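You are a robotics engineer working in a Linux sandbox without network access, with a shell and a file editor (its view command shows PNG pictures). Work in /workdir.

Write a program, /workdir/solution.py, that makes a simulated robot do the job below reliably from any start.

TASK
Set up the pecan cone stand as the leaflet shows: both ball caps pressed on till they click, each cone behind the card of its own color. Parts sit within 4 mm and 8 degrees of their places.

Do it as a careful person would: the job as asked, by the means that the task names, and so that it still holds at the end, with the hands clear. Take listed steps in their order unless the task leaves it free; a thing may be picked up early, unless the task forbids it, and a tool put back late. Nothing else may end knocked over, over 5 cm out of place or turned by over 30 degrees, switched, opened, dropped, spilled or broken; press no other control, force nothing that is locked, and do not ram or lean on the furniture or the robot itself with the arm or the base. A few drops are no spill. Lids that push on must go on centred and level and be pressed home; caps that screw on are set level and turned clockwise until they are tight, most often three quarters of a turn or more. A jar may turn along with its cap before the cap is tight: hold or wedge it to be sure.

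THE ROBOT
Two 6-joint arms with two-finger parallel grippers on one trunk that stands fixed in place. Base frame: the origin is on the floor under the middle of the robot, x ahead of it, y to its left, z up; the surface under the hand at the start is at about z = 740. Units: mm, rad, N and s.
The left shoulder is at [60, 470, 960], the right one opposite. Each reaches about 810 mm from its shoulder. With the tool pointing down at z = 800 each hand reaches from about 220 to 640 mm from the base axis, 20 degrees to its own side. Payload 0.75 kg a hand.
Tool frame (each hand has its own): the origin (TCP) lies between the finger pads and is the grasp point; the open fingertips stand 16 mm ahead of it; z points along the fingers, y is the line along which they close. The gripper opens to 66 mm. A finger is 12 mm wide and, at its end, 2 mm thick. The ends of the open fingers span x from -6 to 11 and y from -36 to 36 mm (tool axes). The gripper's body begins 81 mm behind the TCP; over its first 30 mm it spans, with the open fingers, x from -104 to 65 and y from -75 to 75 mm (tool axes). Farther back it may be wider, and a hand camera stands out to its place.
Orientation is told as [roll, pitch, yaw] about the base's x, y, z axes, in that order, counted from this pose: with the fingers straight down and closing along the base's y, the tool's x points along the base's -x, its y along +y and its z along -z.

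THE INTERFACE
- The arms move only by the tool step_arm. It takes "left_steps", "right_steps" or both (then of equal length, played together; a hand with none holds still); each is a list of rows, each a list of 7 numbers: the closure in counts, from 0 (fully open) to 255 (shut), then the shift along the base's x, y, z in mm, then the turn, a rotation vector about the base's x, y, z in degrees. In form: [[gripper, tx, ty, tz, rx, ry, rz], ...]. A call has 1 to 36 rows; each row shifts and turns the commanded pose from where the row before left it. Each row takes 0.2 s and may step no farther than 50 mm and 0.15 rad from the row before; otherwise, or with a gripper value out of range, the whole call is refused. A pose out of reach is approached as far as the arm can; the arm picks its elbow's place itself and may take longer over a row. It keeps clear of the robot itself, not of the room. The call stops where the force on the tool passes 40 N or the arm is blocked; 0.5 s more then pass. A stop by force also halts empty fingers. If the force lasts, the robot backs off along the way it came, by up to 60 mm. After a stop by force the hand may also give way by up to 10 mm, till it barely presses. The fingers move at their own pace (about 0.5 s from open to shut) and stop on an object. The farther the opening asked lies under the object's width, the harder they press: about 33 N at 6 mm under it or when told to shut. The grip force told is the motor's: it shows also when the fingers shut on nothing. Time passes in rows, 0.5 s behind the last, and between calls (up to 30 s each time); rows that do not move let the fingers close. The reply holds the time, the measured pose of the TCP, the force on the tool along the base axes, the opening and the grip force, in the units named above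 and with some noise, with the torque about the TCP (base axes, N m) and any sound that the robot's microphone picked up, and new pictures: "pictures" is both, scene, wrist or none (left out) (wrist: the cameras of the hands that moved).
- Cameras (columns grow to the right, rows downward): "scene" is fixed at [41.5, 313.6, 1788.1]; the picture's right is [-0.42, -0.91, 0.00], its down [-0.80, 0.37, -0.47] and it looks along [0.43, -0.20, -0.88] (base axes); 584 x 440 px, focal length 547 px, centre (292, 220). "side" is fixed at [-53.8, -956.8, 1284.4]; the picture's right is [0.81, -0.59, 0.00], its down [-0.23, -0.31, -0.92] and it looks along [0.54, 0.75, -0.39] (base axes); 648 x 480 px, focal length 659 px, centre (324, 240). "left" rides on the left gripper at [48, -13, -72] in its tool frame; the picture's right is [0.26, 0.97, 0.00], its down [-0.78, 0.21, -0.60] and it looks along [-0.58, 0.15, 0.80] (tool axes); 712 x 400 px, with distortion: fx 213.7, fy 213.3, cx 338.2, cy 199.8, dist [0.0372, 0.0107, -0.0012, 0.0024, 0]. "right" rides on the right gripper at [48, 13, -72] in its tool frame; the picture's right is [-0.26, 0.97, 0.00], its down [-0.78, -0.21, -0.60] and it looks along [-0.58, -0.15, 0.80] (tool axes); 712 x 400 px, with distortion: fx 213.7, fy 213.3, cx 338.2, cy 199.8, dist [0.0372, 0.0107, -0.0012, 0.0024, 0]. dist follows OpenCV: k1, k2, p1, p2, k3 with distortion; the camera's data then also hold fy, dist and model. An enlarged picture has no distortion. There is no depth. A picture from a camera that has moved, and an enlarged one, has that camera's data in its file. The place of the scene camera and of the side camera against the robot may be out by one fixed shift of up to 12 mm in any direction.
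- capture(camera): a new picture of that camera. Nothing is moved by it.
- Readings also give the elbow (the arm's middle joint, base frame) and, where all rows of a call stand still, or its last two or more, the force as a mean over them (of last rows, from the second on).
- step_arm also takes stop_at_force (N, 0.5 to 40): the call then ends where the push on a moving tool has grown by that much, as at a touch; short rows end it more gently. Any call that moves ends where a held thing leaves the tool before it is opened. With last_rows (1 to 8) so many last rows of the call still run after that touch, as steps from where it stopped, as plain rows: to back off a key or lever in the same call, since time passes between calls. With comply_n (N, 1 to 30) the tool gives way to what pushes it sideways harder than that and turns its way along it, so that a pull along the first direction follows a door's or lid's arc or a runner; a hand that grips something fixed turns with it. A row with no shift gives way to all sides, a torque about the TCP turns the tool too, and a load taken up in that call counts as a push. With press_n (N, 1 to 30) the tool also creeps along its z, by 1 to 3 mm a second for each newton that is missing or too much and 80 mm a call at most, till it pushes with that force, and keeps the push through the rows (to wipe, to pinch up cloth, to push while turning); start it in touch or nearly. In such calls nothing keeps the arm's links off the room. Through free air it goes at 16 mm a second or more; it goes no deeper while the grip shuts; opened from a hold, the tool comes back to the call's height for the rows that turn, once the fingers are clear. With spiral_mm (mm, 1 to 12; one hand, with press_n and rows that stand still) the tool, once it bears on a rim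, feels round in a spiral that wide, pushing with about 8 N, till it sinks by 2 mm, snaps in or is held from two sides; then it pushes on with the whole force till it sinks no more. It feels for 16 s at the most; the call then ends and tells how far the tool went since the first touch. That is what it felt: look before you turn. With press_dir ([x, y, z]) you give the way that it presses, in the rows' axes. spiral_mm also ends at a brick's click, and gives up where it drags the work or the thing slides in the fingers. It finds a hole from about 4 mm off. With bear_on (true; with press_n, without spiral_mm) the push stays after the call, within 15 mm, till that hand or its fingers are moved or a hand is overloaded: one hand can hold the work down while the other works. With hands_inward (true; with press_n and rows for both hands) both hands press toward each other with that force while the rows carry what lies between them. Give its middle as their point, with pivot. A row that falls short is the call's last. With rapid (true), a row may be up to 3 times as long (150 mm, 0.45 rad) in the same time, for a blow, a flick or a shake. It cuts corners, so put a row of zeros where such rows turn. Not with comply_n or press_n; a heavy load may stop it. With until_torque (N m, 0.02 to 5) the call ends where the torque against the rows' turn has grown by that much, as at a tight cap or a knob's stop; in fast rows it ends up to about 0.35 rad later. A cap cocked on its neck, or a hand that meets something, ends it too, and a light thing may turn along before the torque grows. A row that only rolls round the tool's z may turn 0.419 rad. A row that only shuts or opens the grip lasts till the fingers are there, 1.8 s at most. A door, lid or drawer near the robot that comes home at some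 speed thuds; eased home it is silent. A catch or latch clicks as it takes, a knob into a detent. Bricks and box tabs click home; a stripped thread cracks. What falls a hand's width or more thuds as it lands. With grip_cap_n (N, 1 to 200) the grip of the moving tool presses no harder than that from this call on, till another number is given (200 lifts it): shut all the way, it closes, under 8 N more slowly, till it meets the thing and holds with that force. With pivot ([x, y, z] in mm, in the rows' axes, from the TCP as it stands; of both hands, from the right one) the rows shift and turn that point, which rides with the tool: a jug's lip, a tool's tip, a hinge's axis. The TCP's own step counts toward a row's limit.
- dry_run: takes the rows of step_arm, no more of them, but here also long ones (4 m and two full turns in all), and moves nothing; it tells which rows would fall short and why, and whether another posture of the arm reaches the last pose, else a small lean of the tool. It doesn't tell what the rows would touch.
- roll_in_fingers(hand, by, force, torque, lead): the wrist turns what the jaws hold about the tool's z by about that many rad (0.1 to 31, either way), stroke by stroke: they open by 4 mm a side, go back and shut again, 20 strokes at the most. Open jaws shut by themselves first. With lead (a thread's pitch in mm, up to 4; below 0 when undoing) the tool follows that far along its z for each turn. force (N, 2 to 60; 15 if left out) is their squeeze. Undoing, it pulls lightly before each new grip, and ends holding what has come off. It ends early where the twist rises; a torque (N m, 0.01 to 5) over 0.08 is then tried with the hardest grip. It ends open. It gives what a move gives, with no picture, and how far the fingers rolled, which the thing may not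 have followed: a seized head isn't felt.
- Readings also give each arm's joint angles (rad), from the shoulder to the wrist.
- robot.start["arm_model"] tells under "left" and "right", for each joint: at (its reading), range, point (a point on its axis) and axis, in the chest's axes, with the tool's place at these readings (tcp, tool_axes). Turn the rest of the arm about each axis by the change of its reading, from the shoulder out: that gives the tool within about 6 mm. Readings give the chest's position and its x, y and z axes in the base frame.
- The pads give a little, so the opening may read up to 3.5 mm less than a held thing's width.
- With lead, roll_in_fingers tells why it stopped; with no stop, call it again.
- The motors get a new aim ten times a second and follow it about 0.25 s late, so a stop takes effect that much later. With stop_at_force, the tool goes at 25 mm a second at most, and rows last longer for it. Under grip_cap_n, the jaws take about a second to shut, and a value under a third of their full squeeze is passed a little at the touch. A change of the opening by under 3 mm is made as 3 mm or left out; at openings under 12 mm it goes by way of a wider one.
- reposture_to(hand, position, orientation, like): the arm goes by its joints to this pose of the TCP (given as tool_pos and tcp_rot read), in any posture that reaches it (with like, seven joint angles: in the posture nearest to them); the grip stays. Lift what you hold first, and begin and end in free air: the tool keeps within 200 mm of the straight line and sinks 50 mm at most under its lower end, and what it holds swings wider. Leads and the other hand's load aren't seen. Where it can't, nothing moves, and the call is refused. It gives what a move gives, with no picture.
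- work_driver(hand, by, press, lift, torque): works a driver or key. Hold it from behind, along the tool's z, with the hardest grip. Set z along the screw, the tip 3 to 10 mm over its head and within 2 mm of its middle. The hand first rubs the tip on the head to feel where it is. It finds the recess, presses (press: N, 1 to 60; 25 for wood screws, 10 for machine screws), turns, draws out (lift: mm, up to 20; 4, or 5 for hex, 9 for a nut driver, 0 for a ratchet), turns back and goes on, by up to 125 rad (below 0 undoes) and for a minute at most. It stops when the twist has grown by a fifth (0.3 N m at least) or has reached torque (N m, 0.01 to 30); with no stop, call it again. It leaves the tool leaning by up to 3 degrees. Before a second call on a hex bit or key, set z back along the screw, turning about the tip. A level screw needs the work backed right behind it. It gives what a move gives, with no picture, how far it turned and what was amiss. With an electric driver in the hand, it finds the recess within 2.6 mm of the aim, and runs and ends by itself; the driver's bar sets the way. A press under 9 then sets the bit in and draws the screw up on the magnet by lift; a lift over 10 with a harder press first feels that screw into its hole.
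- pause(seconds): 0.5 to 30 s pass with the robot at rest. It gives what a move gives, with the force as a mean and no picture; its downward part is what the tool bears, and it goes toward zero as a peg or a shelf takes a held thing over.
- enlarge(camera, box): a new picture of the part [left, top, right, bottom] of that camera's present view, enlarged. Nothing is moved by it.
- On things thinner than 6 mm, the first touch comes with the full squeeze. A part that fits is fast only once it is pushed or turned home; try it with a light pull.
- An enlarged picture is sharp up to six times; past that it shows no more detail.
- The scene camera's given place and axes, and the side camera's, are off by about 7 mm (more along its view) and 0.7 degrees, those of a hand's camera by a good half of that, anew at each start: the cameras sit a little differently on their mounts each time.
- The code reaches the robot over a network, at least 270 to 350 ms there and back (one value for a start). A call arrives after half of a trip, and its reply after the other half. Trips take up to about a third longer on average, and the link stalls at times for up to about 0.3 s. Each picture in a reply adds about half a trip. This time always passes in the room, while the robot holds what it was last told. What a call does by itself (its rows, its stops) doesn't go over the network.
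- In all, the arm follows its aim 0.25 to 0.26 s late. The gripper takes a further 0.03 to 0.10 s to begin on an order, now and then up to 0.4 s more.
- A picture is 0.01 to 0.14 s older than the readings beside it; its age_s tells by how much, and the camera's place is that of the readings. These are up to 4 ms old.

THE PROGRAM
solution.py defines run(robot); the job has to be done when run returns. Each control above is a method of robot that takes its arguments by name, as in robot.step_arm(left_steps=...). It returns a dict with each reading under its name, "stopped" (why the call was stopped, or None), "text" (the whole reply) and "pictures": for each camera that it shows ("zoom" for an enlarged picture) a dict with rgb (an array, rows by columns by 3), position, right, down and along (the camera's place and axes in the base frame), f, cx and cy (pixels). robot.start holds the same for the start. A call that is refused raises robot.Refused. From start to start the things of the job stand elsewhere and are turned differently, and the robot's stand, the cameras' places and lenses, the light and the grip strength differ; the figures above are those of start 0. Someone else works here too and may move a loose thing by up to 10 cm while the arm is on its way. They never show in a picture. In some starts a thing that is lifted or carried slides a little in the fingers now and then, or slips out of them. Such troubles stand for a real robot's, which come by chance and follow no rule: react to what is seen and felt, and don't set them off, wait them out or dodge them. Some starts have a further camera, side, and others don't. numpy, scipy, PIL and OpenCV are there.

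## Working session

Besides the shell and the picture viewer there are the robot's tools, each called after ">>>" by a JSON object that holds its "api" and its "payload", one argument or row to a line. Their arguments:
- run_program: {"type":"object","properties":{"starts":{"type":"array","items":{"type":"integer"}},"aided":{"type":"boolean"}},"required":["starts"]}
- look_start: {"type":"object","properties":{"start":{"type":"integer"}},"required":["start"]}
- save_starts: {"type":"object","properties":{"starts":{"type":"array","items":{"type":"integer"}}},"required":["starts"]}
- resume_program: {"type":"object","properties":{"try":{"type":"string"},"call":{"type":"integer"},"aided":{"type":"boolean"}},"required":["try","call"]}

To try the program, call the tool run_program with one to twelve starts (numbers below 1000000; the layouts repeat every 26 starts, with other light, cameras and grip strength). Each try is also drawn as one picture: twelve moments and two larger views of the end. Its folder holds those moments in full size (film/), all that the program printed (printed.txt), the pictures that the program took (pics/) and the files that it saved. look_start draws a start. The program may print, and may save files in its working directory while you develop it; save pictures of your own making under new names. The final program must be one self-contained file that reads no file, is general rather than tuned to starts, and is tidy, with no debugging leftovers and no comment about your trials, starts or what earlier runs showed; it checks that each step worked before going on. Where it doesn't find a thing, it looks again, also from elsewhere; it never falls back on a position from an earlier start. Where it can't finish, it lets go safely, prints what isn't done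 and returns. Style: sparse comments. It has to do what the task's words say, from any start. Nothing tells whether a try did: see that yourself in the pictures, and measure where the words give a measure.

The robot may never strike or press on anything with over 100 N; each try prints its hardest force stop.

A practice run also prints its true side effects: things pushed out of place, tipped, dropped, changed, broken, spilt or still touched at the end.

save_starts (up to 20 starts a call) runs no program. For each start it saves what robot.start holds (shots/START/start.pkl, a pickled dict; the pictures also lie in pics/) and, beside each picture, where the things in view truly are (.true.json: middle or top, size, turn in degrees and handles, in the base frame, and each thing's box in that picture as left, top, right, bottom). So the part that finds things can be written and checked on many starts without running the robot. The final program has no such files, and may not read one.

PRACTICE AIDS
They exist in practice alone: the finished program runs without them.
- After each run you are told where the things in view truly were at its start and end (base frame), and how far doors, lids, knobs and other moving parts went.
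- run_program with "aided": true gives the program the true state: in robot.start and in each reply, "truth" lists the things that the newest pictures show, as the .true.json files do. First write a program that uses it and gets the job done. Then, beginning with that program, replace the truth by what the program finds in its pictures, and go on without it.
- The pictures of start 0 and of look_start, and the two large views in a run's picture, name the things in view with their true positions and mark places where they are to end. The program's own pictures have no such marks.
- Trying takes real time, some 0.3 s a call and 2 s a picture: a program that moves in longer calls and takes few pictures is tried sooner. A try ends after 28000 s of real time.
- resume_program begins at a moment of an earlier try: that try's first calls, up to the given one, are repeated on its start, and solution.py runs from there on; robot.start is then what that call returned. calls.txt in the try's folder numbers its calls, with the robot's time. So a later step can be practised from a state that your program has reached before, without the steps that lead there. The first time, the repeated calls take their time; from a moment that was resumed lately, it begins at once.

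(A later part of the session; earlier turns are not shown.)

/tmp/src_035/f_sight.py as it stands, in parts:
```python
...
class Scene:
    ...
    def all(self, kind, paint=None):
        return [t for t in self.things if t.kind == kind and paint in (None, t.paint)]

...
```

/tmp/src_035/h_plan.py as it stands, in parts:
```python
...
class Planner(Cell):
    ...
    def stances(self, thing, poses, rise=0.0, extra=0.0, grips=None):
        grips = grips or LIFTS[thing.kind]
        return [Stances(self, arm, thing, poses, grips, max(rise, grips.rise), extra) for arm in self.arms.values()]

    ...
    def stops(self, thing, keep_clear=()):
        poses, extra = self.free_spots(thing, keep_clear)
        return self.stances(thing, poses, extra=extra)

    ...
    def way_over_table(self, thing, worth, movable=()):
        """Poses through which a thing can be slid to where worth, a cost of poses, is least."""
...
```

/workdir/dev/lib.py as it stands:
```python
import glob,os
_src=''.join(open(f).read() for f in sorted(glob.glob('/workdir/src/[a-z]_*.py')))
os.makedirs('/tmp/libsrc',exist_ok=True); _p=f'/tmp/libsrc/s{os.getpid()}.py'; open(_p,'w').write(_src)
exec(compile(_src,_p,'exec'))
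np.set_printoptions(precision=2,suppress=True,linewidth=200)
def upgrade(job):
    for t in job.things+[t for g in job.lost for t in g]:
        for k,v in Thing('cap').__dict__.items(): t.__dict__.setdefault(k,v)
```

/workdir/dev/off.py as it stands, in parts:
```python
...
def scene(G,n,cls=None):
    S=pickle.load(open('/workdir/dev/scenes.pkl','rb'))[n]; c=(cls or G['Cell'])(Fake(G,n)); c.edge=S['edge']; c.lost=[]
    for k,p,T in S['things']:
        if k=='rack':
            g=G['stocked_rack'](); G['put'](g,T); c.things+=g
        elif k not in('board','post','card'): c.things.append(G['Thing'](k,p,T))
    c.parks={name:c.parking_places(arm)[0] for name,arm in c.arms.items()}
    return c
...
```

```bash
cd /workdir; cat src/e_arm.py; cat dev/t6.py dev/hooks.py dev/dry.py dev/ckload.py
```

```text
# ---------------------------------------------------------------- arms

UPPER, FORE, HAND, BEND = 305.94, 300.0, 199.7, 0.1974
LOW, HIGH = np.array([[-2.0, -1.5, 0.42, -2.7, 0.2, -2.98], [2.0, 1.21, 2.9, 2.7, 2.14, 2.98]])
SWEEP = np.array([550, 550, 450, 220, 220, 150])
SIDES = {"left": -1.0, "right": 1.0}
TIP, OPEN = np.array([3.5, 0.0, 16.0]), 66.0

# how far each joint trails its aim (rad): by the weights' levers, by torque (N m), by friction, which grows with the load
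SAG = np.array([[0, 0, 0, 0], [-45, -35, -6.4, -0.4], [0, -32.5, -25.5, -12.8],
                [0, 0, -43.4, 5.9], [0, 0, -17.4, -2.5], [0, 0, 0, 6.8]]) / 1000
SOFTNESS = 1 / np.array([60.0, 265, 227, 56, 150, 56])
FRICTION, FRICTION_GROWTH = np.array([2.1, 2, 3.3, 1.4, 2.5, 2.3]) / 1000, np.array([0, 0.62, 0.51, 0, 0, 0])
# how far a joint goes before its friction is taken to have turned, and before it trails steadily
REVERSAL, RUN_UP = np.array([[3, 0.7, 1.5, 4, 3, 4], [9, 8, 24, 8, 12, 8]]) / 1000

# spread of what calibration finds: joint offsets, flex of shoulder and elbow, the camera's mount, height
ERRORS = np.r_[rad([1.5, 1, 1, 3, 2, 3]), 0.01, 0.01, 4, 4, 6, rad([0.4, 0.4, 0.4]), 2]


def shoulder(side):
    return np.array([60.0, -470.0 * side, 960.0])


def chain(side, q):
    """The tool's pose, the joints' axes, a point on each, and the frames of upper arm and forearm."""
    waist = rz(side * q[0])
    upper, fore = waist @ ry(q[1] + BEND), waist @ ry(q[1] + q[2])
    rolled = fore @ rz(side * q[3])
    R = rolled @ ry(q[4]) @ rz(side * q[5])
    top = shoulder(side)
    elbow = top + upper[:, 2] * UPPER
    wrist = elbow + fore[:, 2] * FORE
    axes = np.array([side * Z, waist[:, 1], waist[:, 1], side * fore[:, 2], rolled[:, 1], side * R[:, 2]])
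    points = np.array([top, top, elbow, wrist, wrist, wrist])
    return pose(R, wrist + R[:, 2] * HAND), axes, points, (pose(upper, top), pose(rolled, elbow))


def forward(side, q):
    return chain(side, q)[0]


def jacobian(side, q, pivot):
    _, axes, points, _ = chain(side, q)
    return np.vstack([np.cross(axes, pivot - points).T, axes.T])


def inverse(side, T):
    """Joint angles for one or many poses, with the elbow up and the wrist bent forward; straight if out of reach."""
    x, y, z = np.moveaxis(T[..., :3, 3] - HAND * T[..., :3, 2] - shoulder(side), -1, 0)
    d = np.clip(np.sqrt(x * x + y * y + z * z), 100, UPPER + FORE - 0.01)
    heading, pitch = np.arctan2(y, x), np.arctan2(np.hypot(x, y), z)
    q1 = pitch - np.arccos((UPPER ** 2 + d * d - FORE ** 2) / (2 * UPPER * d)) - BEND
    pitch = pitch + np.arccos((FORE ** 2 + d * d - UPPER ** 2) / (2 * FORE * d))
    c, s, cp, sp = (f(a)[..., None] for a in (heading, pitch) for f in (np.cos, np.sin))
    ahead, across, up = c * T[..., 0, :3] + s * T[..., 1, :3], c * T[..., 1, :3] - s * T[..., 0, :3], T[..., 2, :3]
    under, along = cp * ahead - sp * up, sp * ahead + cp * up
    return np.stack([side * heading, q1, pitch - q1, side * np.arctan2(across[..., 2], under[..., 2]),
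                     np.arccos(np.clip(along[..., 2], -1, 1)), side * np.arctan2(along[..., 1], -along[..., 0])], -1)


def levers(side, q):
    """For each joint, the levers (m) of weights at elbow, wrist, along the tool and beside it."""
    T, axes, points, _ = chain(side, q)
    arms = np.array([points[2] - points[1], points[3] - points[2], 200 * T[:3, 2], 200 * T[:3, 0]])
    carried = np.arange(6)[:, None] <= [1, 2, 5, 5]
    return axes @ np.cross(Z, arms).T * carried / 1000


def body(margin, blur, *solids, pitch=6.0):
    """A thing without edges to look for, given by convex solids and the room to be kept round it."""
    shape = Shape()
    for corners in solids:
        shape.solid(corners)
    thing = Thing("body", shape=shape.bound(pitch))
    thing.margin, thing.blur = margin, blur
    return thing


def slices(*levels):
    return [(x, y, z) for xs, ys, zs in levels for x in xs for y in ys for z in zs]


def arm_bodies(side):
    """Two fingers, hand, forearm and upper arm."""
    fingers = []
    for s in (1, -1):
        tip, pad = ((-1.5, 8.5), (0, 2 * s), [16]), ((-7, 11.5), (1.5 * s, 8 * s), [0])
        neck, root = ((-21, 19), (5 * s, 22 * s), [-38]), ((-22, 26), (6 * s, 29 * s), (-52, -81))
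        fingers.append(body(1.0, 1.5, slices(tip, pad, neck), slices(neck, root), pitch=3.0))
    hand = body(4.0, 3.0, slices(((-24, 24), (-75, 75), (-108, -81))), slices(((-33, 33), (-38, 38), (-215, -95))),
                slices(((36, 64), (13 * side - 13, 13 * side + 13), (-96, -66))),
                slices(((-100, -56), (-23, 23), [-92]), ((-106, -30), (-23, 23), [-112]), ((-70, -30), (-23, 23), [-138])))
    fore = body(12.0, 8.0, slices(((-25, 25), (-25, 25), (0, 190))), slices(((-28, 28), (-38, 38), (190, 325))), pitch=15.0)
    upper = body(15.0, 10.0, slices(((-85, 30), (-40, 40), (0, 335))), pitch=25.0)
    return fingers + [hand, fore, upper]


class Trouble(Exception):
    """A step didn't go as planned; the thing at hand is then looked for and taken up anew."""


class Arm:
    """One arm. Its true pose T is its reading, put right by the calibration and by the last look."""

    def __init__(self, robot, name):
        self.robot, self.name, self.side = robot, name, SIDES[name]
        self.errors, self.bias = np.zeros(len(ERRORS)), np.zeros(6)
        self.bodies, self.ghosts = arm_bodies(self.side), arm_bodies(self.side)
        self.closure, self.snapped = 0, False
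        # the thing in the fingers, its pose in the tool's frame, and the opening below which it has left them
        self.held, self.grip, self.least_width = None, None, 0.0
        # for each joint: what it trails beyond the model when it goes back and forth, and the way it last went
        self.trail, self.way = np.zeros((2, 6)), np.zeros(6)
        self.note(robot.start)
        self.mount = inv(forward(self.side, self.q)) @ camera_pose(robot.start["pictures"][name])
        self.aim, self.aim_known = forward(self.side, self.q), False

    def note(self, reply):
        roll, pitch, yaw = reply[self.name + "_tcp_rot"]
        self.width, self.joints = reply[self.name + "_gripper_width"], list(reply[self.name + "_joint angles"])
        self.load = reply[self.name + "_contact_force"][2]
        self.stand_at(pose(rz(yaw) @ ry(pitch) @ rx(roll) @ DOWN, reply[self.name + "_tool_pos"]))

    def stand_at(self, reading):
        self.q = inverse(self.side, reading)
        self.update()

    def update(self):
        self.T = self.place(self.bodies, self.q, self.width)
        if self.held:
            self.held.T = self.T @ self.grip

    def flexed(self, q, errors):
        q = q + errors[:6]
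        q[1:3] += errors[6:8] * (levers(self.side, q)[1:3, :2].sum(1) - [0.4, 0.25]) / 0.25
        return q

    def place(self, bodies, q, width):
        """Puts the bodies where the arm is at these readings; gives the tool's pose."""
        T, _, _, (upper, fore) = chain(self.side, self.flexed(q, self.errors))
        T = twist(self.bias + np.r_[0, 0, self.errors[14], 0, 0, 0], T[:3, 3]) @ T
        for thing, frame in zip(bodies, (T @ at(y=width / 2), T @ at(y=-width / 2), T, fore, upper)):
            thing.T = frame
        return T

    def camera_on(self, T, errors):
        return T @ twist(errors[8:14], self.mount[:3, 3]) @ self.mount

    def camera_at(self, q, errors):
        return self.camera_on(at(z=errors[14]) @ forward(self.side, self.flexed(q, errors)), errors)

    def solve(self, T):
        """The readings at which the tool is truly at T, or None."""
        q = inverse(self.side, twist(-self.bias - np.r_[0, 0, self.errors[14], 0, 0, 0], T[:3, 3]) @ T)
        if q[2] < BEND + 0.05:
            return None
        q -= self.errors[:6]
        q -= self.flexed(q, self.errors) - q - self.errors[:6]
        return q if (q > LOW).all() and (q < HIGH).all() else None

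    def aim_for(self, q, force=np.zeros(3)):
        torque = jacobian(self.side, q, forward(self.side, q)[:3, 3])[:3].T @ force / 1000
        sag = (levers(self.side, q) * SAG).sum(1) + SOFTNESS * torque
        back, forth = self.trail
        return q + sag + self.way * (FRICTION + FRICTION_GROWTH * abs(sag)) + back + (forth - back) * (1 + self.way) / 2

    def play(self, aims):
        """Sends joint aims as rows of the tool's pose."""
        for first in range(0, len(aims), 36):
            rows = []
            for q in aims[first:first + 36]:
                T = forward(self.side, q)
                step = np.r_[T[:3, 3] - self.aim[:3, 3], deg(rotvec(T[:3, :3] @ self.aim[:3, :3].T))]
                step /= max(1, norm(step[:3]) / 49, norm(step[3:]) / 8.5)
                rows.append([self.closure, *step.tolist()])
                self.aim = pose(rot(rad(step[3:])) @ self.aim[:3, :3], self.aim[:3, 3] + step[:3])
            self.send(rows)

    def send(self, rows, **options):
        self.heed(self.robot.step_arm(**{self.name + "_steps": rows}, **options))

    def heed(self, reply):
        self.note(reply)
        self.snapped |= bool(re.search("heard:.*(snap|click)", reply["text"]))
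        if reply["stopped"]:
            self.aim, self.aim_known = forward(self.side, self.q), False
            if "left the tool" in reply["stopped"]:
                self.least_width = np.inf
        if self.has_dropped:
            raise Trouble(f"the {self.held} slipped out of the {self.name} hand")
        if reply["stopped"]:
            raise Trouble(f"the {self.name} arm was stopped")

    @property
    def has_dropped(self):
        return self.held is not None and self.width < self.least_width

    def reset_aim(self):
        """Tells the robot outright where to aim, since the sum of many rows drifts; in free air only."""
        if not self.aim_known:
            self.way[:] = 0
        aim = self.aim if self.aim_known else forward(self.side, self.aim_for(self.q))
        angles = Rotation.from_matrix(aim[:3, :3] @ DOWN).as_euler("xyz").tolist()
        with suppress(self.robot.Refused):
            reply = self.robot.reposture_to(hand=self.name, position=aim[:3, 3].tolist(), orientation=angles, like=self.joints)
            self.aim, self.aim_known = aim, True
            self.heed(reply)

    def follow(self, path, learn=0.0):
        """Runs through joint readings, and learns that share of what the joints still lack at the end."""
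        aims, before = [], self.q
        for q in path:
            self.way = np.clip(self.way + (q - before) / REVERSAL, -1, 1)
            aims.append(self.aim_for(q))
            before = q
        self.play(aims + aims[-1:])
        shares = learn * (0.65 + 0.35 * np.outer([-1, 1], self.way))
        self.trail = np.clip(self.trail + shares * (path[-1] - self.q), -0.012, 0.012)

    def sweep(self, route, speed=38.0):
        """Goes through joint readings, by straight lines in the joints' space."""
        path = []
        for a, b in zip(route, route[1:]):
            rows = max(norm((b - a) * SWEEP), 315 * norm(b - a)) / speed
            if rows > 0.05:
                path += [a + (b - a) * t for t in eased(rows)]
        self.follow(path or route[-1:])

    def straight(self, A, B, speed):
        """Joint readings along the line from A to B at speed mm a row, or None beyond the reach."""
        xi = untwist(B @ inv(A), A[:3, 3])
        path = [self.solve(between(A, B, t)) for t in eased(max(norm(xi[:3]), 300 * norm(xi[3:])) / speed)]
        if any(q is None for q in path) or abs(np.diff([path[0]] + path, axis=0)).max() > 1:
            return None
        return path

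    def move(self, *poses, speed=15.0):
        paths = [self.straight(A, B, speed) for A, B in zip((self.T,) + poses, poses)]
        if None in paths:
            raise Trouble(f"out of the {self.name} arm's reach")
        self.follow(sum(paths, []))

    def descend(self, T, onward, learn):
        """Comes down to T in free air. Each joint takes a run-up, so that its friction is as on the way onward."""
        goals = [self.solve(goal) for goal in (raised(self.T, 5), raised(T, 11), T, raised(T, -onward))]
        if any(q is None for q in goals):
            raise Trouble(f"out of the {self.name} arm's reach")
        up, top, q, end = goals
        way = np.where(end - q > -0.2 * REVERSAL, 1, -1)
        top = q - way * np.maximum(way * (q - top), RUN_UP)
        there = [up + (top - up) * t for t in eased(norm((top - up) * SWEEP) / 14 + 0.01)]
        self.follow([up] + there + [top + (q - top) * t for t in (0, 0, 0.3, 0.6, 0.85, 1)], learn)

    def push(self, *forces):
        """Bears down where the tool stands, with one force (N) after the other."""
        self.way = np.sign(np.linalg.solve(jacobian(self.side, self.q, self.T[:3, 3]), -np.eye(6)[2])) * [0, 1, 1, 0, 0, 0]
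        self.play([self.aim_for(self.q, -force * Z) for force in forces])

    def hold(self, thing, grip):
        """Takes it that the thing sits in the fingers at grip, but may have slid along the pads."""
        self.held, self.grip, tool = thing, grip, inv(grip)
        thing.sit(self, grip, spread((1.0, 0.4, 1.0), (0.7, 1.5, 0.5), tool[:3, :3]), apply(tool, TIP))
        self.update()

    def miss(self, T, points):
        """How far points that ride with the tool are from where they would be with the tool at T."""
        return apply(T, points) - apply(self.T, points)

    def set_fingers(self, width, force=200):
        self.closure = int(np.clip(round((OPEN - width) / 0.2588), 0, 255))
        self.send([[self.closure, 0, 0, 0, 0, 0, 0]] * (3 if force > 100 else 7), grip_cap_n=force)


def eased(rows):
    """Shares of a way of so many full rows, with a gentle start and end."""
    n = int(np.ceil(rows)) + (2 if rows > 1 else 0)
    steps = np.minimum(np.minimum(np.arange(n) + 1, n - np.arange(n) - 0.3) / 2.2, 1) if n > 1 else np.ones(1)
    return np.cumsum(steps) / steps.sum()
import hooks,os,traceback,re as _re
from hooks import say
_run=run
def run(robot):
    robot=hooks.install(globals(),robot); hooks.trace(globals())
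    cfg={}; exec(open('/workdir/dev/cfg.py').read(),cfg)
    start=int(_re.search(r'start(\d+)',os.getcwd()).group(1))
    drops=dict(cfg.get('DROPS',{}).get(start,{})); ONLY=cfg.get('ONLY',())
    if isinstance(ONLY,dict): ONLY=ONLY.get(start,())
    for name in ('survey','bring_base','fill','inspect'):
        def wrapped(self,*a,f=getattr(Job,name),name=name):
            r=f(self,*a); hooks.checkpoint(self,a[0].name if a else name); return r
        setattr(Job,name,wrapped)
    def drop(arm):
        say('TEST DROP',arm.held,'from',arm.held.T[:3,3].round(0)); thing,arm.held=arm.held,None
        arm.set_fingers(min(arm.width+14,66)); arm.set_fingers(0); arm.held=thing; arm.least_width=np.inf
        raise Trouble(f'the {thing} slipped out (test)')
    put_up=Job.put_up
    def put_up2(self,arm,place):
        share=drops.pop(place.name,None)
        if share is None: return put_up(self,arm,place)
        if share==0: drop(arm)
        def sweep(route,speed=38.0):
            del arm.sweep
            d=np.r_[0,np.cumsum(norm(np.diff(route,axis=0)*SWEEP,axis=1))]; k=np.searchsorted(d,share*d[-1]*.999)
            q=route[k-1]+(route[k]-route[k-1])*(share*d[-1]-d[k-1])/(d[k]-d[k-1]); arm.sweep(list(route[:k])+[q]); drop(arm)
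        arm.sweep=sweep
        return put_up(self,arm,place)
    Job.put_up=put_up2
    init=Job.__init__
    def init2(self,robot):
        init(self,robot)
        if ONLY:
            every=self.places; only=[p for p in every if any(w in p.name for w in ONLY)]; fill=self.fill
            self.fill=lambda p: fill(p) if p in only else True
            self.inspect=lambda: True
    Job.__init__=init2
    try: _run(robot)
    except Exception: say(traceback.format_exc()); print('CRASH',traceback.format_exc()[-200:])
"""development hooks: logging, overlays, checkpoints"""
import pickle,time,os,cv2,numpy as np
from logr import Log
from viz import draw,sheet
class Ctx: n=0; t0=time.time(); c0=time.process_time(); log=None
def wire(im,v,things,col,s=1):
    for t in things:
        for c in t.shape.corners:
            uv,d=v.project(c@t.T[:3,:3].T+t.T[:3,3])
            if d.min()>3:
                h=cv2.convexHull(((uv+.5)*s-.5).astype(np.float32))[:,0]; cv2.polylines(im,[np.round(h*16).astype(np.int32)],True,col,1,cv2.LINE_AA,4)
def say(*a):
    with open('dev.txt','a') as f: print(f'[{Ctx.log.n if Ctx.log else 0}]',*a,file=f)
def install(G,robot):
    Ctx.log=robot=Log(robot); np.set_printoptions(precision=2,suppress=True,linewidth=200)
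    Scene,Trace=G['Scene'],G['Trace']; fit=Scene.fit
    def fit2(self,views,focus):
        Ctx.n+=1; T0={t:t.T.copy() for t in focus}; t0=time.process_time()
        out=fit(self,views,focus); ims=[]
        for v in views:
            ims.append(draw([Trace(v,self.things,most=900)],1))
        os.makedirs('looks',exist_ok=True); sheet(ims,f'looks/{Ctx.n:03d}.jpg',len(ims))
        msg=[]
        for t,q in zip(focus,out):
            xi=G['untwist'](t.T@G['inv'](T0[t]),T0[t][:3,3]); msg.append(f'{t} {q:.2f} d{xi[:3].round(1)} {np.degrees(xi[3:]).round(1)}')
        say(f'look{Ctx.n}',','.join(f"{v.camera}{G['support']([Trace(v,self.things)]):.2f}" for v in views),' | '.join(msg),*[f'{n[0]}b{a.bias[:3].round(1)}{np.degrees(np.linalg.norm(a.bias[3:])):.2f}' for n,a in self.arms.items() if any(v.camera==n for v in views)],f'{time.process_time()-t0:.1f}s')
        return out
    Scene.fit=fit2
    return robot

class P(pickle.Pickler):
    def persistent_id(s,o):
        G=Ctx.G
        if o is Ctx.log: return ('robot',)
        if isinstance(o,type) and G.get(o.__name__) is o and o.__module__==G['Thing'].__module__: return ('class',o.__name__)
        if isinstance(o,G['Shape']):
            for k,v in G['SHAPES'].items():
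                if v is o: return ('shape',k)
class U(pickle.Unpickler):
    def persistent_load(s,p): return Ctx.log if p[0]=='robot' else Ctx.G[p[1]] if p[0]=='class' else Ctx.G['SHAPES'][p[1]]
def checkpoint(job,what=''):
    os.makedirs('ck',exist_ok=True); lenses=job.lenses
    for l in lenses.values():
        for a in ('rgb','smooth','distances','paints'): l.__dict__.pop(a,None)
    keep={k:job.__dict__.pop(k) for k in ('fill','inspect') if k in job.__dict__}
    with open(f'ck/{Ctx.log.n}.pkl','wb') as f: P(f).dump(job)
    job.__dict__.update(keep)
    r=Ctx.log.lastmove; np.save(f'ck/{Ctx.log.n}.npy',np.r_[r['left_tool_pos'],r['right_tool_pos'],r['left_tcp_rot'],r['right_tcp_rot'],r['time_s']/300])
    say('CHECKPOINT',what,f'wall {time.time()-Ctx.t0:.0f}s')
def restore(path=None):
    import glob
    if path is None:
        r=Ctx.log.start; sig=np.r_[r['left_tool_pos'],r['right_tool_pos'],r['left_tcp_rot'],r['right_tcp_rot'],r['time_s']/300]
        d,path=min((np.linalg.norm(np.load(f)-sig),f[:-3]+'pkl') for f in glob.glob('/workdir/runs/*/ck/*.npy')); say('resume',path,d)
    Ctx.log.n=int(os.path.basename(path)[:-4])
    with open(path,'rb') as f: job=U(f).load()
    if '/022_' in path:
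        for a in job.arms.values(): a.trail=np.zeros((2,6))
    G=Ctx.G
    job.__dict__.setdefault('setbacks',[])
    if not hasattr(job,'lost'):
        job.lost=[]; job.troubles=0
        for t in job.things: t.rests=G['RESTS'].get(t.kind,[(np.eye(4),360)])
        for a in job.arms.values(): a.least_width=0; a.snapped=False
    return job
def trace(G):
    """log the skills"""
    Ctx.G=G; Job,Arm=G['Job'],G['Arm']
    def wrap(cls,name,before=None,after=None):
        f=getattr(cls,name)
        def g(self,*a,**k):
            if before: say(name,before(self,*a,**k))
            r=f(self,*a,**k)
            if after: say(name,after(self,r,*a,**k))
            return r
        setattr(cls,name,g)
    lean=lambda T:f'{np.degrees(np.arccos(-T[2,2])):.0f}'
    wrap(Job,'grasp',lambda s,arm,t,h,*a:f'{arm.name} {t} at {t.T[:3,3].round(0)} lean {lean(t.T@h)}')
    wrap(Job,'recover',lambda s:'...',lambda s,r:f'lost {[str(g[0]) for g in s.lost]}')
    wrap(Job,'review',None,lambda s,r,*a:f'{[(str(t),t.middle.round(0).tolist(),t in s.things) for t in r]}')
    wrap(G['Place'],'holds',None,lambda s,r,t,*a:f'{r} {s.name} off {(G["apply"](G["inv"](s.goal()),t.middle)-t.shape.middle).round(1)} tilt {np.degrees(G["tilt_of"](t.T)):.1f}')
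    def tr(self,*a): say('TROUBLE',*a); Exception.__init__(self,*a)
    G['Trouble'].__init__=tr
    wrap(Job,'lay',lambda s,arm,T:f'{T[:3,3].round(0)}')
    wrap(Job,'put_up',lambda s,arm,p:f'{arm.name} {p.name}')
    wrap(Job,'slide',lambda s,t,way:f'{t} {len(way)} to {way[-1][:2,3].round(0)} {np.degrees(G["yaw_of"](way[-1])):.0f}')
    wrap(Arm,'set_fingers',None,lambda s,r,w,*a:f'{w} -> {s.width}')
    wrap(Arm,'push',None,lambda s,r,*f:f'{f} at {s.T[:3,3].round(1)} F {Ctx.log.last[s.name+"_contact_force"]} w {s.width} {"SNAP" if s.snapped else ""}')
    wrap(Arm,'move',None,lambda s,r,*p,**k:f'miss {s.miss(p[-1],[G["TIP"]])[0].round(1)} {np.degrees(G["rotvec"](p[-1][:3,:3]@s.T[:3,:3].T)).round(1)} z {s.T[2,3]:.1f} F {Ctx.log.last[s.name+"_contact_force"]}')
    wrap(Arm,'descend',None,lambda s,r,T,*g:f'miss {s.miss(T,[G["TIP"]])[0].round(1)} {np.degrees(G["rotvec"](T[:3,:3]@s.T[:3,:3].T)).round(1)} z {s.T[2,3]:.1f} way {s.way.round(1)}')
"""dry.py layouts.. : the whole job on the kinematic fake"""
import sys,time,traceback; sys.path.insert(0,'/workdir/dev')
from lib import *; from off import *; from viz import sheet
import fake
class Stuck(Exception): pass
class Dry(Job):
    def look(s,cameras,P,focus): s.pics+=len(cameras); return [1]*len(focus)
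    def survey(s): return True
    def inspect(s): return True
    def snap(s,*a): s.pics+=1
    def fit(s,v,focus): return [1]*len(focus)
    def review(s,*a): return []
    def look_about(s,*a): pass
    def name_cards(s):
        for c,p in zip(s.all('card'),('blue','red','green')): c.paint=p
    def recover(s): raise Stuck()
    def shut_on(s,arm,thing,hold,grips):
        s.robot.stop[arm.name]=grips.width; super().shut_on(arm,thing,hold,grips)
    def note(s,m): s.log.append(m)
    def grasp(s,arm,thing,hold,grips,*a):
        s.note(f'{arm.name[0].upper()}:{thing.kind}{deg(np.arccos(-(thing.T@hold)[2,2])):.0f}'); super().grasp(arm,thing,hold,grips,*a)
    def lay(s,arm,T): s.note(f'lay({T[0,3]:.0f},{T[1,3]:.0f},{T[2,3]-TABLE:.0f})'); super().lay(arm,T)
    def hand_over(s,*a): s.note('hand'); super().hand_over(*a)
    def take(s,arm,thing,hold,tip=UPRIGHT):
        if tip is not UPRIGHT: s.note(f'tip{deg(tilt_of(tip)):.0f} x{apply(hold,TIP)[0]:.0f} q{arm.solve(thing.T@tip@hold).round(2)}')
        super().take(arm,thing,hold,tip)
    def slide(s,thing,way):
        s.ims.append(top(s,f'{s.n} slide',[Thing(thing.kind,T=T) for T in way[1::2]])); super().slide(thing,way); s.note(f'slid({thing.T[0,3]:.0f},{thing.T[1,3]:.0f},{deg(yaw_of(thing.T)):.0f})')
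    def put_up(s,arm,place):
        r=super().put_up(arm,place); s.note(f'>{deg(np.arccos(-arm.T[2,2])):.0f}'); return r
    def route(s,arm,goal,apart):
        r=super().route(arm,goal,apart)
        if r is None and apart<5:
            load=arm.held and (arm.held.shape,arm.grip); others=s.obstacles(arm.held)+s.other(arm).bodies
            for nm,q in (('from',arm.q),('to',goal)):
                print(nm,arm.name,q.round(2),forward(arm.side,q)[:3,3].round(0),[(o.kind,o.middle.round(0),round(x,1)) for o in others for x in [s.room(arm,q,arm.width,[o],25,load)] if x<20])
        return r
def _push(s,*f): s.snapped=True
Arm.push=_push
_gw=grown_way
def grown_way(*a):
    t=time.time(); r=_gw(*a); c.note(f'[rrt {r and len(r)} {time.time()-t:.0f}s]'); return r
ims=[]
from ckload import ck
for n in sys.argv[1:]:
    t0=time.time()
    if ':' in n:
        run_,k,*only=n.split(':'); r=fake.Fake(globals(),0); c=ck(globals(),run_,k,r); c.__class__=Dry; upgrade(c)
        for a in c.arms.values(): r.aim[a.name]=a.aim; r.q[a.name]=a.q; r.put(a.name)
    else:
        c=scene(globals(),int(n.split('~')[0]),Dry); only=()
        if '~' in n:
            rng=np.random.default_rng(int(n.split('~')[1])*26+int(n.split('~')[0])); kind=rng.choice(['base','shelf','shelf','cap','cone','cone','sign','sign','base'])
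            for _ in range(999):
                t=rng.choice(c.all(kind)); d=rng.uniform(50,100)*rz(rng.uniform(0,6.3))@X; T=twist(np.r_[d,0,0,rad(rng.uniform(-15,15))],t.middle)@t.T; pr=footprint(t,T[None])
                if floor_room(pr,c.obstacles(t)[:-1])[0]>6 and pr[...,0].min()>c.edge: t.T=T; break
            n+=f' {t} to {t.middle[:2].round(0)}'
    c.log=[]; c.ims=[]; c.n=n; c.pics=0
    try:
        if only:
            for p in c.places:
                if only[0] in p.name and not p.thing: c.persist(c.fill,p)
        else:
            for a in c.arms.values(): c.park(a)
            c.assemble()
        res='ok'
    except Trouble as e: res='TROUBLE '+str(e)
    except Stuck: res='STUCK'
    except Exception: res=traceback.format_exc()
    print(n,res,f'{time.time()-t0:.0f}s calls {c.robot.n} rows {c.robot.rows} pics {c.pics}\n  ',' '.join(c.log),flush=True); ims+=c.ims+[top(c,f'{n} end')]
sheet(ims,'/tmp/dry.png',4)
import sys; sys.path.insert(0,'/workdir/dev')
import hooks,numpy as np
np.set_printoptions(precision=2,suppress=True,linewidth=200)
def ck(G,run,n,robot=None):
    class L: pass
    hooks.Ctx.G=G; hooks.Ctx.log=robot or L()
    import pickle
    class U(hooks.U):
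        def find_class(s,m,name): return G[name] if m.startswith('<') else super().find_class(m,name)
    with open(f'/workdir/runs/{run}/ck/{n}.pkl','rb') as f: job=U(f).load()
    job.__dict__.setdefault('setbacks',[])
    return job
```

```bash
cd /workdir; export OMP_NUM_THREADS=1; free -m; cat > /tmp/mem.py <<'E'
import sys,resource,tracemalloc; sys.path.insert(0,'/workdir/dev')
from lib import *; from off import *
rss=lambda:resource.getrusage(resource.RUSAGE_SELF).ru_maxrss//1024
print('after import',rss())
c=scene(globals(),23,Job); print('scene',rss())
c.ground.thing=c.all('base')[0]
movable=[t for t in c.things if t.kind in ("shelf","cap","cone")]
tracemalloc.start()
way=c.way_over_table(c.base,c.site_cost,movable); print('way',rss(),tracemalloc.get_traced_memory()[1]//2**20); tracemalloc.reset_peak()
for k in ('shelf','cone','cap','sign'):
    t=c.all(k)[0]; s=c.stops(t); print(k,rss(),tracemalloc.get_traced_memory()[1]//2**20); tracemalloc.reset_peak()
t=c.all('shelf')[0]
def worth(poses):
    return np.min([some.best.min(1) for some in c.stances(t, poses)], 0)
c.way_over_table(t,worth); print('handy',rss(),tracemalloc.get_traced_memory()[1]//2**20)
E
python3 /tmp/mem.py; cat dev/logr.py; ls runs | tail -20; df -h /workdir | tail -1
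```

```text
               total        used        free      shared  buff/cache   available
Mem:            3984         374        3180          13         673        3610
Swap:              0           0           0
after import 86
scene 112
way 559 447
shelf 559 58
cone 559 104
cap 559 87
sign 559 70
handy 559 144
import pickle,time,numpy as np,cv2
class Log:
    """wraps the robot and records each call"""
    def __init__(s,robot,name='log.pkl'):
        s.r=robot; s.f=open(name,'wb'); s.Refused=robot.Refused; s.start=robot.start; s.n=0; s.lastmove=s.last=robot.start; s.put('start',{},robot.start)
    def put(s,name,kw,r,note=None):
        r=dict(r); pics={}
        for c,p in (r.get('pictures') or {}).items():
            p=dict(p); p['png']=cv2.imencode('.png',p.pop('rgb'))[1]; pics[c]=p
        r['pictures']=pics
        pickle.dump((name,kw,r),s.f); s.f.flush()
    def note(s,**kw):
        pickle.dump(('note',kw,{}),s.f); s.f.flush()
    def __getattr__(s,name):
        def call(**kw):
            r=getattr(s.r,name)(**kw); s.n+=1; s.put(name,kw,r); s.last=r
            if 'left_tool_pos' in r: s.lastmove=r
            odd=[l for l in r.get('text','').split('\n') if l and not l.startswith(('time_s','left_','right_','chest','left j','right j'))]
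            if name!='enlarge' and (odd or r.get('stopped')):
                with open('dev.txt','a') as f: print(f'[{s.n}] !!',r.get('stopped'),odd,file=f)
            return r
        return call
def load(path):
    out=[]
    with open(path,'rb') as f:
        while True:
            try: n,kw,r=pickle.load(f)
            except Exception: break
            out.append((n,kw,r))
    return out
def pic(p):
    p=dict(p); p['rgb']=cv2.imdecode(p['png'],1); return p
032_start66
032_start67
032_start68
032_start69
034_start70
034_start71
034_start72
034_start73
034_start74
034_start75
034_start87
034_start94
035_start101
035_start80
035_start81
035_start84
035_start86
035_start88
035_start90
035_start91
/dev/vda        252G   12G   70G  15% /
```

```bash
cd /workdir; grep -l "slipped out of" runs/*/dev.txt; for f in $(grep -l "slipped out of" runs/*/dev.txt); do echo $f; grep -B3 -A0 "slipped out of" $f | cut -c1-150; done | head -70; cat dev/off.py dev/lib.py dev/fb.py | head -90
```

```text
runs/030_start0/dev.txt
runs/031_start57/dev.txt
runs/032_start65/dev.txt
runs/035_start81/dev.txt
runs/035_start90/dev.txt
runs/030_start0/dev.txt
[469] TROUBLE the stand isn't to be found
[469] recover ...
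[473] !! stopped in row 8 (right hand): the held thing left the tool; the commanded pose is now the measured one ['heard: thud', 'stopped in row 8 (ri
[473] TROUBLE the cap slipped out of the right hand
[480] review []
[486] TROUBLE the cap slipped out of the right hand
[487] TROUBLE the cap slipped out of the right hand
[490] TROUBLE the cap slipped out of the right hand
[495] TROUBLE the cap slipped out of the right hand
[496] TROUBLE the cap slipped out of the right hand
[499] TROUBLE the cap slipped out of the right hand
runs/031_start57/dev.txt
[220] set_fingers 0 -> 53.4
[221] move miss [ 0.7 -0.1  1.3] [ 0.1  0.1 -0.1] z 780.1 F [4.2, -4.1, -7.5]
[222] !! stopped in row 5 (left hand): the held thing left the tool; the commanded pose is now the measured one ['stopped in row 5 (left hand): the he
[222] TROUBLE the shelf slipped out of the left hand
runs/032_start65/dev.txt
[226] move miss [1.9 0.2 1.6] [-0.1 -0.2  0.4] z 798.1 F [0.6, 1.2, -8.5]
[226] put_up left front shelf
[229] !! stopped in row 5 (left hand): the held thing left the tool; the commanded pose is now the measured one ['stopped in row 5 (left hand): the he
[229] TROUBLE the shelf slipped out of the left hand
runs/035_start81/dev.txt
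[524] TROUBLE the base isn't to be seen where it should be
[524] recover ...
[527] !! stopped in row 14 (right hand): the held thing left the tool; the commanded pose is now the measured one ['heard: thud, thud', 'stopped in ro
[527] TROUBLE the cap slipped out of the right hand
[534] review [('rack', [446.0, -262.0, 748.0], True), ('base', [400.0, 39.0, 748.0], False)]
[537] look63 left0.95  lb[-0.7  0.2 -0.2]0.16 0.5s
[540] look64 left0.92  lb[-0.2 -0.1  0.3]0.13 0.7s
[541] TROUBLE the cap slipped out of the right hand
[542] TROUBLE the cap slipped out of the right hand
[545] look65 left0.97  lb[ 1.1 -0.3  0.1]0.12 0.6s
[546] TROUBLE the cap slipped out of the right hand
[549] look66 left0.94  lb[-0.2  0.2 -0.2]0.10 0.5s
[552] look67 left0.97  lb[ 0.2 -0.3  0.7]0.22 0.6s
[553] TROUBLE the cap slipped out of the right hand
[554] TROUBLE the cap slipped out of the right hand
[557] look68 left0.97  lb[ 0.8 -0.1  0.8]0.21 0.5s
[558] TROUBLE the cap slipped out of the right hand
runs/035_start90/dev.txt
[73] move miss [-0.6  1.7 -0.4] [ 0.1  0.  -0. ] z 789.3 F [1.1, -0.3, -6.1]
[73] lay [376. 506. 740.]
[74] !! stopped in row 33 (left hand): the held thing left the tool; the commanded pose is now the measured one ['stopped in row 33 (left hand): the h
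[74] TROUBLE the shelf slipped out of the left hand
--
[208] set_fingers 0 -> 9.5
[209] move miss [ 1.3 -0.7  2. ] [-0.  -0.3 -0.2] z 838.5 F [1.7, 0.4, -6.6]
[210] !! stopped in row 7 (right hand): the held thing left the tool; the commanded pose is now the measured one ['stopped in row 7 (right hand): the 
[210] TROUBLE the board slipped out of the right hand
"""offline scenes"""
import pickle,cv2,numpy as np
from fake import Fake
def scene(G,n,cls=None):
    S=pickle.load(open('/workdir/dev/scenes.pkl','rb'))[n]; c=(cls or G['Cell'])(Fake(G,n)); c.edge=S['edge']; c.lost=[]
    for k,p,T in S['things']:
        if k=='rack':
            g=G['stocked_rack'](); G['put'](g,T); c.things+=g
        elif k not in('board','post','card'): c.things.append(G['Thing'](k,p,T))
    c.parks={name:c.parking_places(arm)[0] for name,arm in c.arms.items()}
    return c
COL={'red':(220,30,30),'green':(0,160,0),'blue':(30,60,220),'white':(120,120,120),'dark':(60,30,0),None:(190,130,50)}
def top(c,title='',extra=(),s=.36):
    im=np.full((int(800*s),int(1180*s),3),255,np.uint8); px=lambda P:np.round(np.c_[600-P[:,1],900-P[:,0]]*s*16).astype(np.int32)
    cv2.line(im,*map(tuple,px(np.array([[c.edge,600],[c.edge,-600]]))),(0,0,0),1,cv2.LINE_AA,4)
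    for y in (470,-470):
        for r in (521,625): cv2.circle(im,tuple(px(np.array([[60,y]]))[0]),int(r*s*16),(215,215,215),1,cv2.LINE_AA,4)
    for t in list(c.things)+list(extra):
        for k in t.shape.corners:
            cv2.polylines(im,[cv2.convexHull(px(k@t.T[:3,:3].T+t.T[:3,3]))],True,COL[t.paint] if t in c.things else (200,0,200),1,cv2.LINE_AA,4)
        if t.kind=='base': cv2.line(im,*map(tuple,px(np.array([[-90,-72,0],[90,-72,0]])@t.T[:3,:3].T+t.T[:3,3])),(200,0,200),2,cv2.LINE_AA,4)
    cv2.putText(im,title,(im.shape[1]-150,16),0,.5,(0,0,0)); cv2.rectangle(im,(0,0),(im.shape[1]-1,im.shape[0]-1),(0,0,0))
    return im
import glob,os
_src=''.join(open(f).read() for f in sorted(glob.glob('/workdir/src/[a-z]_*.py')))
os.makedirs('/tmp/libsrc',exist_ok=True); _p=f'/tmp/libsrc/s{os.getpid()}.py'; open(_p,'w').write(_src)
exec(compile(_src,_p,'exec'))
np.set_printoptions(precision=2,suppress=True,linewidth=200)
def upgrade(job):
    for t in job.things+[t for g in job.lost for t in g]:
        for k,v in Thing('cap').__dict__.items(): t.__dict__.setdefault(k,v)
"""from lib import *; from fb import *; job,views,extra=state(globals(),run,'f055')"""
import hooks,pickle,functools
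from logr import load,pic
@functools.cache
def log(run): return load(f'/workdir/runs/{run}/log.pkl')
def state(G,run,name):
    class L: pass
    hooks.Ctx.G=G; hooks.Ctx.log=L()
    class U(hooks.U):
        def find_class(s,m,n): return G[n] if m.startswith('<') else super().find_class(m,n)
    with open(f'/workdir/runs/{run}/fits/{name}.pkl','rb') as f: job,vs,extra=U(f).load()
    views=[]
    for i,cam,T,screens,doubt in vs:
        v=G['View'](pic(log(run)[i][2]['pictures']['zoom']),cam); v.T,v.screens,v.doubt=T,screens,doubt; views.append(v)
    if 'upgrade' in G: G['upgrade'](job)
    return job,views,extra
```

```bash
cd /workdir; grep -v descend runs/035_start86/dev.txt | sed -n '/TEST DROP/,$p' | cut -c1-170 | head -50; ls runs/035_start86 runs/035_start86/ck runs/035_start86/fits 2>/dev/null | tr '\n' ' '; cat dev/replay.py
```

```text
[215] TEST DROP shelf from [ 278.  143. 1080.]
[216] !! None ['heard: thud']
[216] set_fingers 66 -> 66.1
[217] set_fingers 0 -> 0.0
[217] TROUBLE the shelf slipped out (test)
[217] recover ...
[218] set_fingers 8.0 -> 8.0
[228] review []
[231] look24 left0.89  lb[-1.2  0.9 -1.9]0.32 0.8s
[231] recover lost []
[231] grasp left shelf at [278. 284. 740.] lean 10
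[232] set_fingers 66 -> 66.1
[235] look25 left0.92 shelf 0.90 d[-0.1  0.3  0. ] [-0.  0. -0.] lb[ 2.7 -1.3  0.2]0.56 0.2s
[237] review []
[240] move miss [-0.1 -0.2 -0.7] [0.1 0.1 0.3] z 760.4 F [1.3, -0.9, 3.6]
[241] set_fingers 0 -> 53.2
[242] move miss [ 1.2 -1.2  1.3] [-0.1 -0.1  0.3] z 771.7 F [4.4, -4.7, -7.1]
[243] move miss [ 1.1 -1.3  1.5] [-0.3 -0.  -0. ] z 790.2 F [-0.8, 1.3, -7.6]
[243] put_up left front shelf
[249] look26 left0.80,scene0.87,side0.80 shelf 0.74 d[-1.4  1.8 -1.7] [ 0.7 -0.6  0.1] | base 0.86 d[ 0.2 -0.5  0. ] [ 0. -0.  0.] lb[-1.4  1.1 -1.8]0.30 2.4s
[253] look27 left0.81,scene0.86,side0.81 shelf 0.76 d[ 0.  -0.5  0.5] [-0.3 -0.1  0.4] | base 0.88 d[0.1 0.1 0. ] [ 0. -0. -0.] lb[-0.9  1.2 -1.9]0.29 2.8s
[259] move miss [ 0.8  0.9 -3.6] [ 0.1  0.  -0. ] z 867.3 F [-0.4, 0.2, 4.2]
[260] move miss [ -3.6   3.6 -14. ] [ 1.2  0.9 -0.1] z 859.7 F [2.7, -4.2, 13.4]
[261] push (4, 4, 4, 0, 0) at [388.9 -27.3 859.8] F [6.4, -11.3, 7.1] w 53.2 
[262] push (7, 7, 7, 0, 0) at [388.1 -26.9 859.9] F [1.0, -2.0, 4.7] w 53.2 
[263] push (11, 11, 11, 0, 0) at [387.9 -26.8 859.7] F [5.1, -7.9, 6.9] w 53.2 
[266] look28 left0.80,scene0.85,side0.78 shelf 0.67 d[-0.5  1.  -0.1] [ 3.5  6.3 -0.6] | base 0.88 d[ 0.2 -0.2  0. ] [ 0. -0. -0.] lb[-0.8  1.2 -2. ]0.32 2.7s
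[266] holds False front shelf off [ 2.2 -0.2 11.7] tilt 5.5
[267] move miss [-0.5 -1.   1.4] [-0.1  0.  -0.1] z 885.2 F [-1.1, 0.4, -6.7]
[271] look29 left0.82,scene0.85,side0.80 shelf 0.80 d[ 0.1  0.  -0.2] [ 0.2  0.1 -0. ] | base 0.86 d[-0.1  0.   0. ] [ 0.  -0.   0.1] lb[-0.5  0.7 -2.4]0.40 2.9s
[274] move miss [ 0.5  0.7 -2. ] [0.3 0.1 0.1] z 865.6 F [0.2, 0.3, 4.3]
[275] move miss [ -4.4   3.7 -13.4] [ 1.2  1.1 -0.1] z 858.9 F [-0.5, 1.5, 12.2]
[276] push (4, 4, 4, 0, 0) at [387.5 -27.8 859.1] F [-1.6, 3.4, 3.8] w 53.2 
[277] push (7, 7, 7, 0, 0) at [387.9 -27.9 859. ] F [0.4, -0.5, 4.4] w 53.2 
[278] push (11, 11, 11, 0, 0) at [387.6 -27.8 859. ] F [2.0, -1.8, 4.6] w 53.2 
[281] look30 left0.81,scene0.84,side0.79 shelf 0.71 d[-0.6  0.3  0.5] [ 3.3  6.6 -0.2] | base 0.88 d[ 0.3 -0.1  0. ] [ 0.  -0.  -0.1] lb[-0.6  1.  -1.9]0.35 3.1s
[281] holds False front shelf off [ 2.9 -1.  11.7] tilt 5.4
[282] move miss [ 0.4 -1.7  4.8] [-0.3  0.1  0.1] z 881.6 F [0.0, 0.0, -7.1]
[283] move miss [ 0.5 -1.   2.9] [-0.3 -0.2 -0. ] z 884.8 F [-0.8, 1.2, -6.1]
[287] look31 left0.81,scene0.91,side0.82 shelf 0.82 d[ 0.2  0.  -0.3] [ 0.1  0.1 -0.1] | base 0.90 d[-0.1  0.1 -0. ] [ 0. -0.  0.] lb[-0.5  0.9 -2.5]0.43 0.9s
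[289] move miss [1.2 0.2 1.2] [-0.1 -0.1  0.1] z 862.0 F [-3.7, 3.5, 0.5]
[290] move miss [-0.2  1.4 -2.2] [ 0.1 -0.1  0.3] z 847.3 F [1.7, -2.9, 6.6]
[291] push (4, 4, 4, 0, 0) at [381.8 -25.1 847.1] F [-5.2, 9.1, 4.0] w 53.2 
[294] look32 left0.79,scene0.88,side0.80 shelf 0.74 d[0.5 0.2 0.3] [-0.2 -0.2  0.1] | base 0.89 d[-0.  0. -0.] [ 0. -0. -0.] lb[ 0.   1.3 -1.9]0.37 3.1s
[294] holds True front shelf off [-0.2 -0.8  0.3] tilt 0.2
[295] set_fingers 66 -> 66.1
[296] move miss [ 0.  -1.1  2.1] [-0.3  0.1 -0. ] z 874.4 F [0.1, -0.6, -6.3]
[299] look33 left0.82,scene0.88,side0.78 shelf 0.70 d[-0.1 -0.2  0.3] [0.3 0.2 0.3] lb[-0.6  1.1 -2.5]0.40 2.6s
[299] holds True front shelf off [-0.1 -1.1  0.6] tilt 0.2
[299] CHECKPOINT front shelf wall 757s
runs/035_start86: calls.txt ck dev.txt film film.png log.pkl looks pics printed.txt solution.py  runs/035_start86/ck: 104.npy 104.pkl 131.npy 131.pkl 166.npy 166.pkl 201.npy 201.pkl 299.npy 299.pkl 59.npy 59.pkl 83.npy 83.pkl """replays a logged run with the code that made it, and stores the state before each fit: replay.py run [srcdir]"""
import sys,os,glob,pickle,io; sys.path.insert(0,'/workdir/dev')
import numpy as np, hooks
from logr import load,pic
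run_=sys.argv[1]; srcdir=sys.argv[2] if len(sys.argv)>2 else '/workdir/src'
G={'__name__':'<solution>'}; exec(compile(''.join(open(f).read() for f in sorted(glob.glob(srcdir+'/[a-z]_*.py'))),'src','exec'),G)
L=load(f'/workdir/runs/{run_}/log.pkl')
class Replay:
    class Refused(Exception): pass
    def __init__(s): s.n=0; s.start=s.full(0)
    def full(s,i):
        r=dict(L[i][2]); r['pictures']={c:dict(pic(p),index=i) for c,p in r['pictures'].items()}; return r
    def __getattr__(s,name):
        def call(**kw):
            if s.n+1>=len(L): raise SystemExit('end')
            n,k,r=L[s.n+1]
            if n!=name:
                if name=='reposture_to': raise s.Refused()
                raise SystemExit(f'diverged at {s.n+1}: {name} vs {n}')
            s.n+=1; return s.full(s.n)
        return call
robot=Replay(); hooks.Ctx.G=G; hooks.Ctx.log=robot
out=f'/workdir/runs/{run_}/fits'; os.makedirs(out,exist_ok=True)
vi=G['View'].__init__
def vi2(s,p,camera=None): vi(s,p,camera); s.index=p.get('index')
G['View'].__init__=vi2
def dump(name,job,views,extra):
    for l in job.lenses.values():
        for a in ('rgb','smooth','distances','paints'): l.__dict__.pop(a,None)
    with open(f'{out}/{name}.pkl','wb') as f: hooks.P(f).dump((job,[(v.index,v.camera,v.T,v.screens,v.doubt) for v in views],extra))
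cnt=[0]; fit=G['Scene'].fit; review=G['Scene'].review
def fit2(s,views,focus):
    cnt[0]+=1; dump(f'f{cnt[0]:03d}',s,views,focus); return fit(s,views,focus)
def review2(s,views,sought=None):
    dump(f'r{robot.n:04d}',s,views,sought); return review(s,views,sought)
G['Scene'].fit=fit2; G['Scene'].review=review2
G['run'](robot); print(run_,'done',robot.n,cnt[0])
```

```bash
cd /workdir; grep -v "descend\|set_fingers\|move miss" runs/035_start86/dev.txt | sed -n '/CHECKPOINT front shelf/,$p' | cut -c1-170 | head -30; cat runs/035_start86/printed.txt | tail -5; ls runs/035_start86/looks | tail -3; ls runs/035_start86/film; (export OMP_NUM_THREADS=1; python3 dev/replay.py 035_start86 /tmp/src_035 > /tmp/r86.txt 2>&1 & python3 dev/replay.py 035_start80 /tmp/src_035 > /tmp/r80.txt 2>&1; wait; cat /tmp/r86.txt /tmp/r80.txt | tail -8 | cut -c1-150)
```

```text
[299] CHECKPOINT front shelf wall 757s
[299] grasp left shelf at [278. 285. 740.] lean 10
[303] look34 left0.49 shelf 0.31 d[-7.6  0.8  0. ] [0.  0.  0.1] lb[ 2.4 -0.7 -0.5]0.46 0.6s
[305] review []
[305] TROUBLE the shelf isn't to be seen where it should be
[305] recover ...
[316] review []
[316] recover lost []
[316] grasp left shelf at [271. 285. 740.] lean 10
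[320] look35 left0.52 shelf 0.31 d[-4.   2.1  0. ] [0.  0.  0.3] lb[ 3.7 -1.   1.8]0.35 0.8s
[322] review [('shelf', [267.0, 287.0, 745.0], False)]
[322] TROUBLE the shelf isn't where it was
[322] recover ...
[333] review []
[336] look36 left0.88  lb[-0.6  0.9 -0.4]0.23 0.8s
[336] recover lost []
[336] holds False back shelf off [-151.3   27.4 -106.7] tilt 19.0
[336] TROUBLE the shelf can't be got to its place
[336] recover ...
[347] review []
[347] recover lost []
[347] holds False back shelf off [-151.3   27.4 -106.7] tilt 19.0
[347] TROUBLE the shelf can't be got to its place
[347] recover ...
[356] review []
[356] recover lost []
[356] holds False back shelf off [-151.3   27.4 -106.7] tilt 19.0
[356] TROUBLE the shelf can't be got to its place
[356] recover ...
[365] review []
the shelf can't be got to its place; looking again
the shelf can't be got to its place; looking again
the shelf can't be got to its place; looking again
giving up: the shelf can't be got to its place
not done: back shelf, left ball cap, right ball cap, blue back cone, green back cone, red back cone, left sign post, right sign post, sign, blue front cone, green front cone, red front cone, blue card, green card, red card
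034.jpg
035.jpg
036.jpg
00_0s.png
01_45s.png
02_81s.png
03_108s.png
04_138s.png
05_197s.png
06_283s.png
07_351s.png
08_440s.png
09_551s.png
10_770s.png
11_885s.png
diverged at 217: enlarge vs step_arm
diverged at 158: enlarge vs step_arm
```

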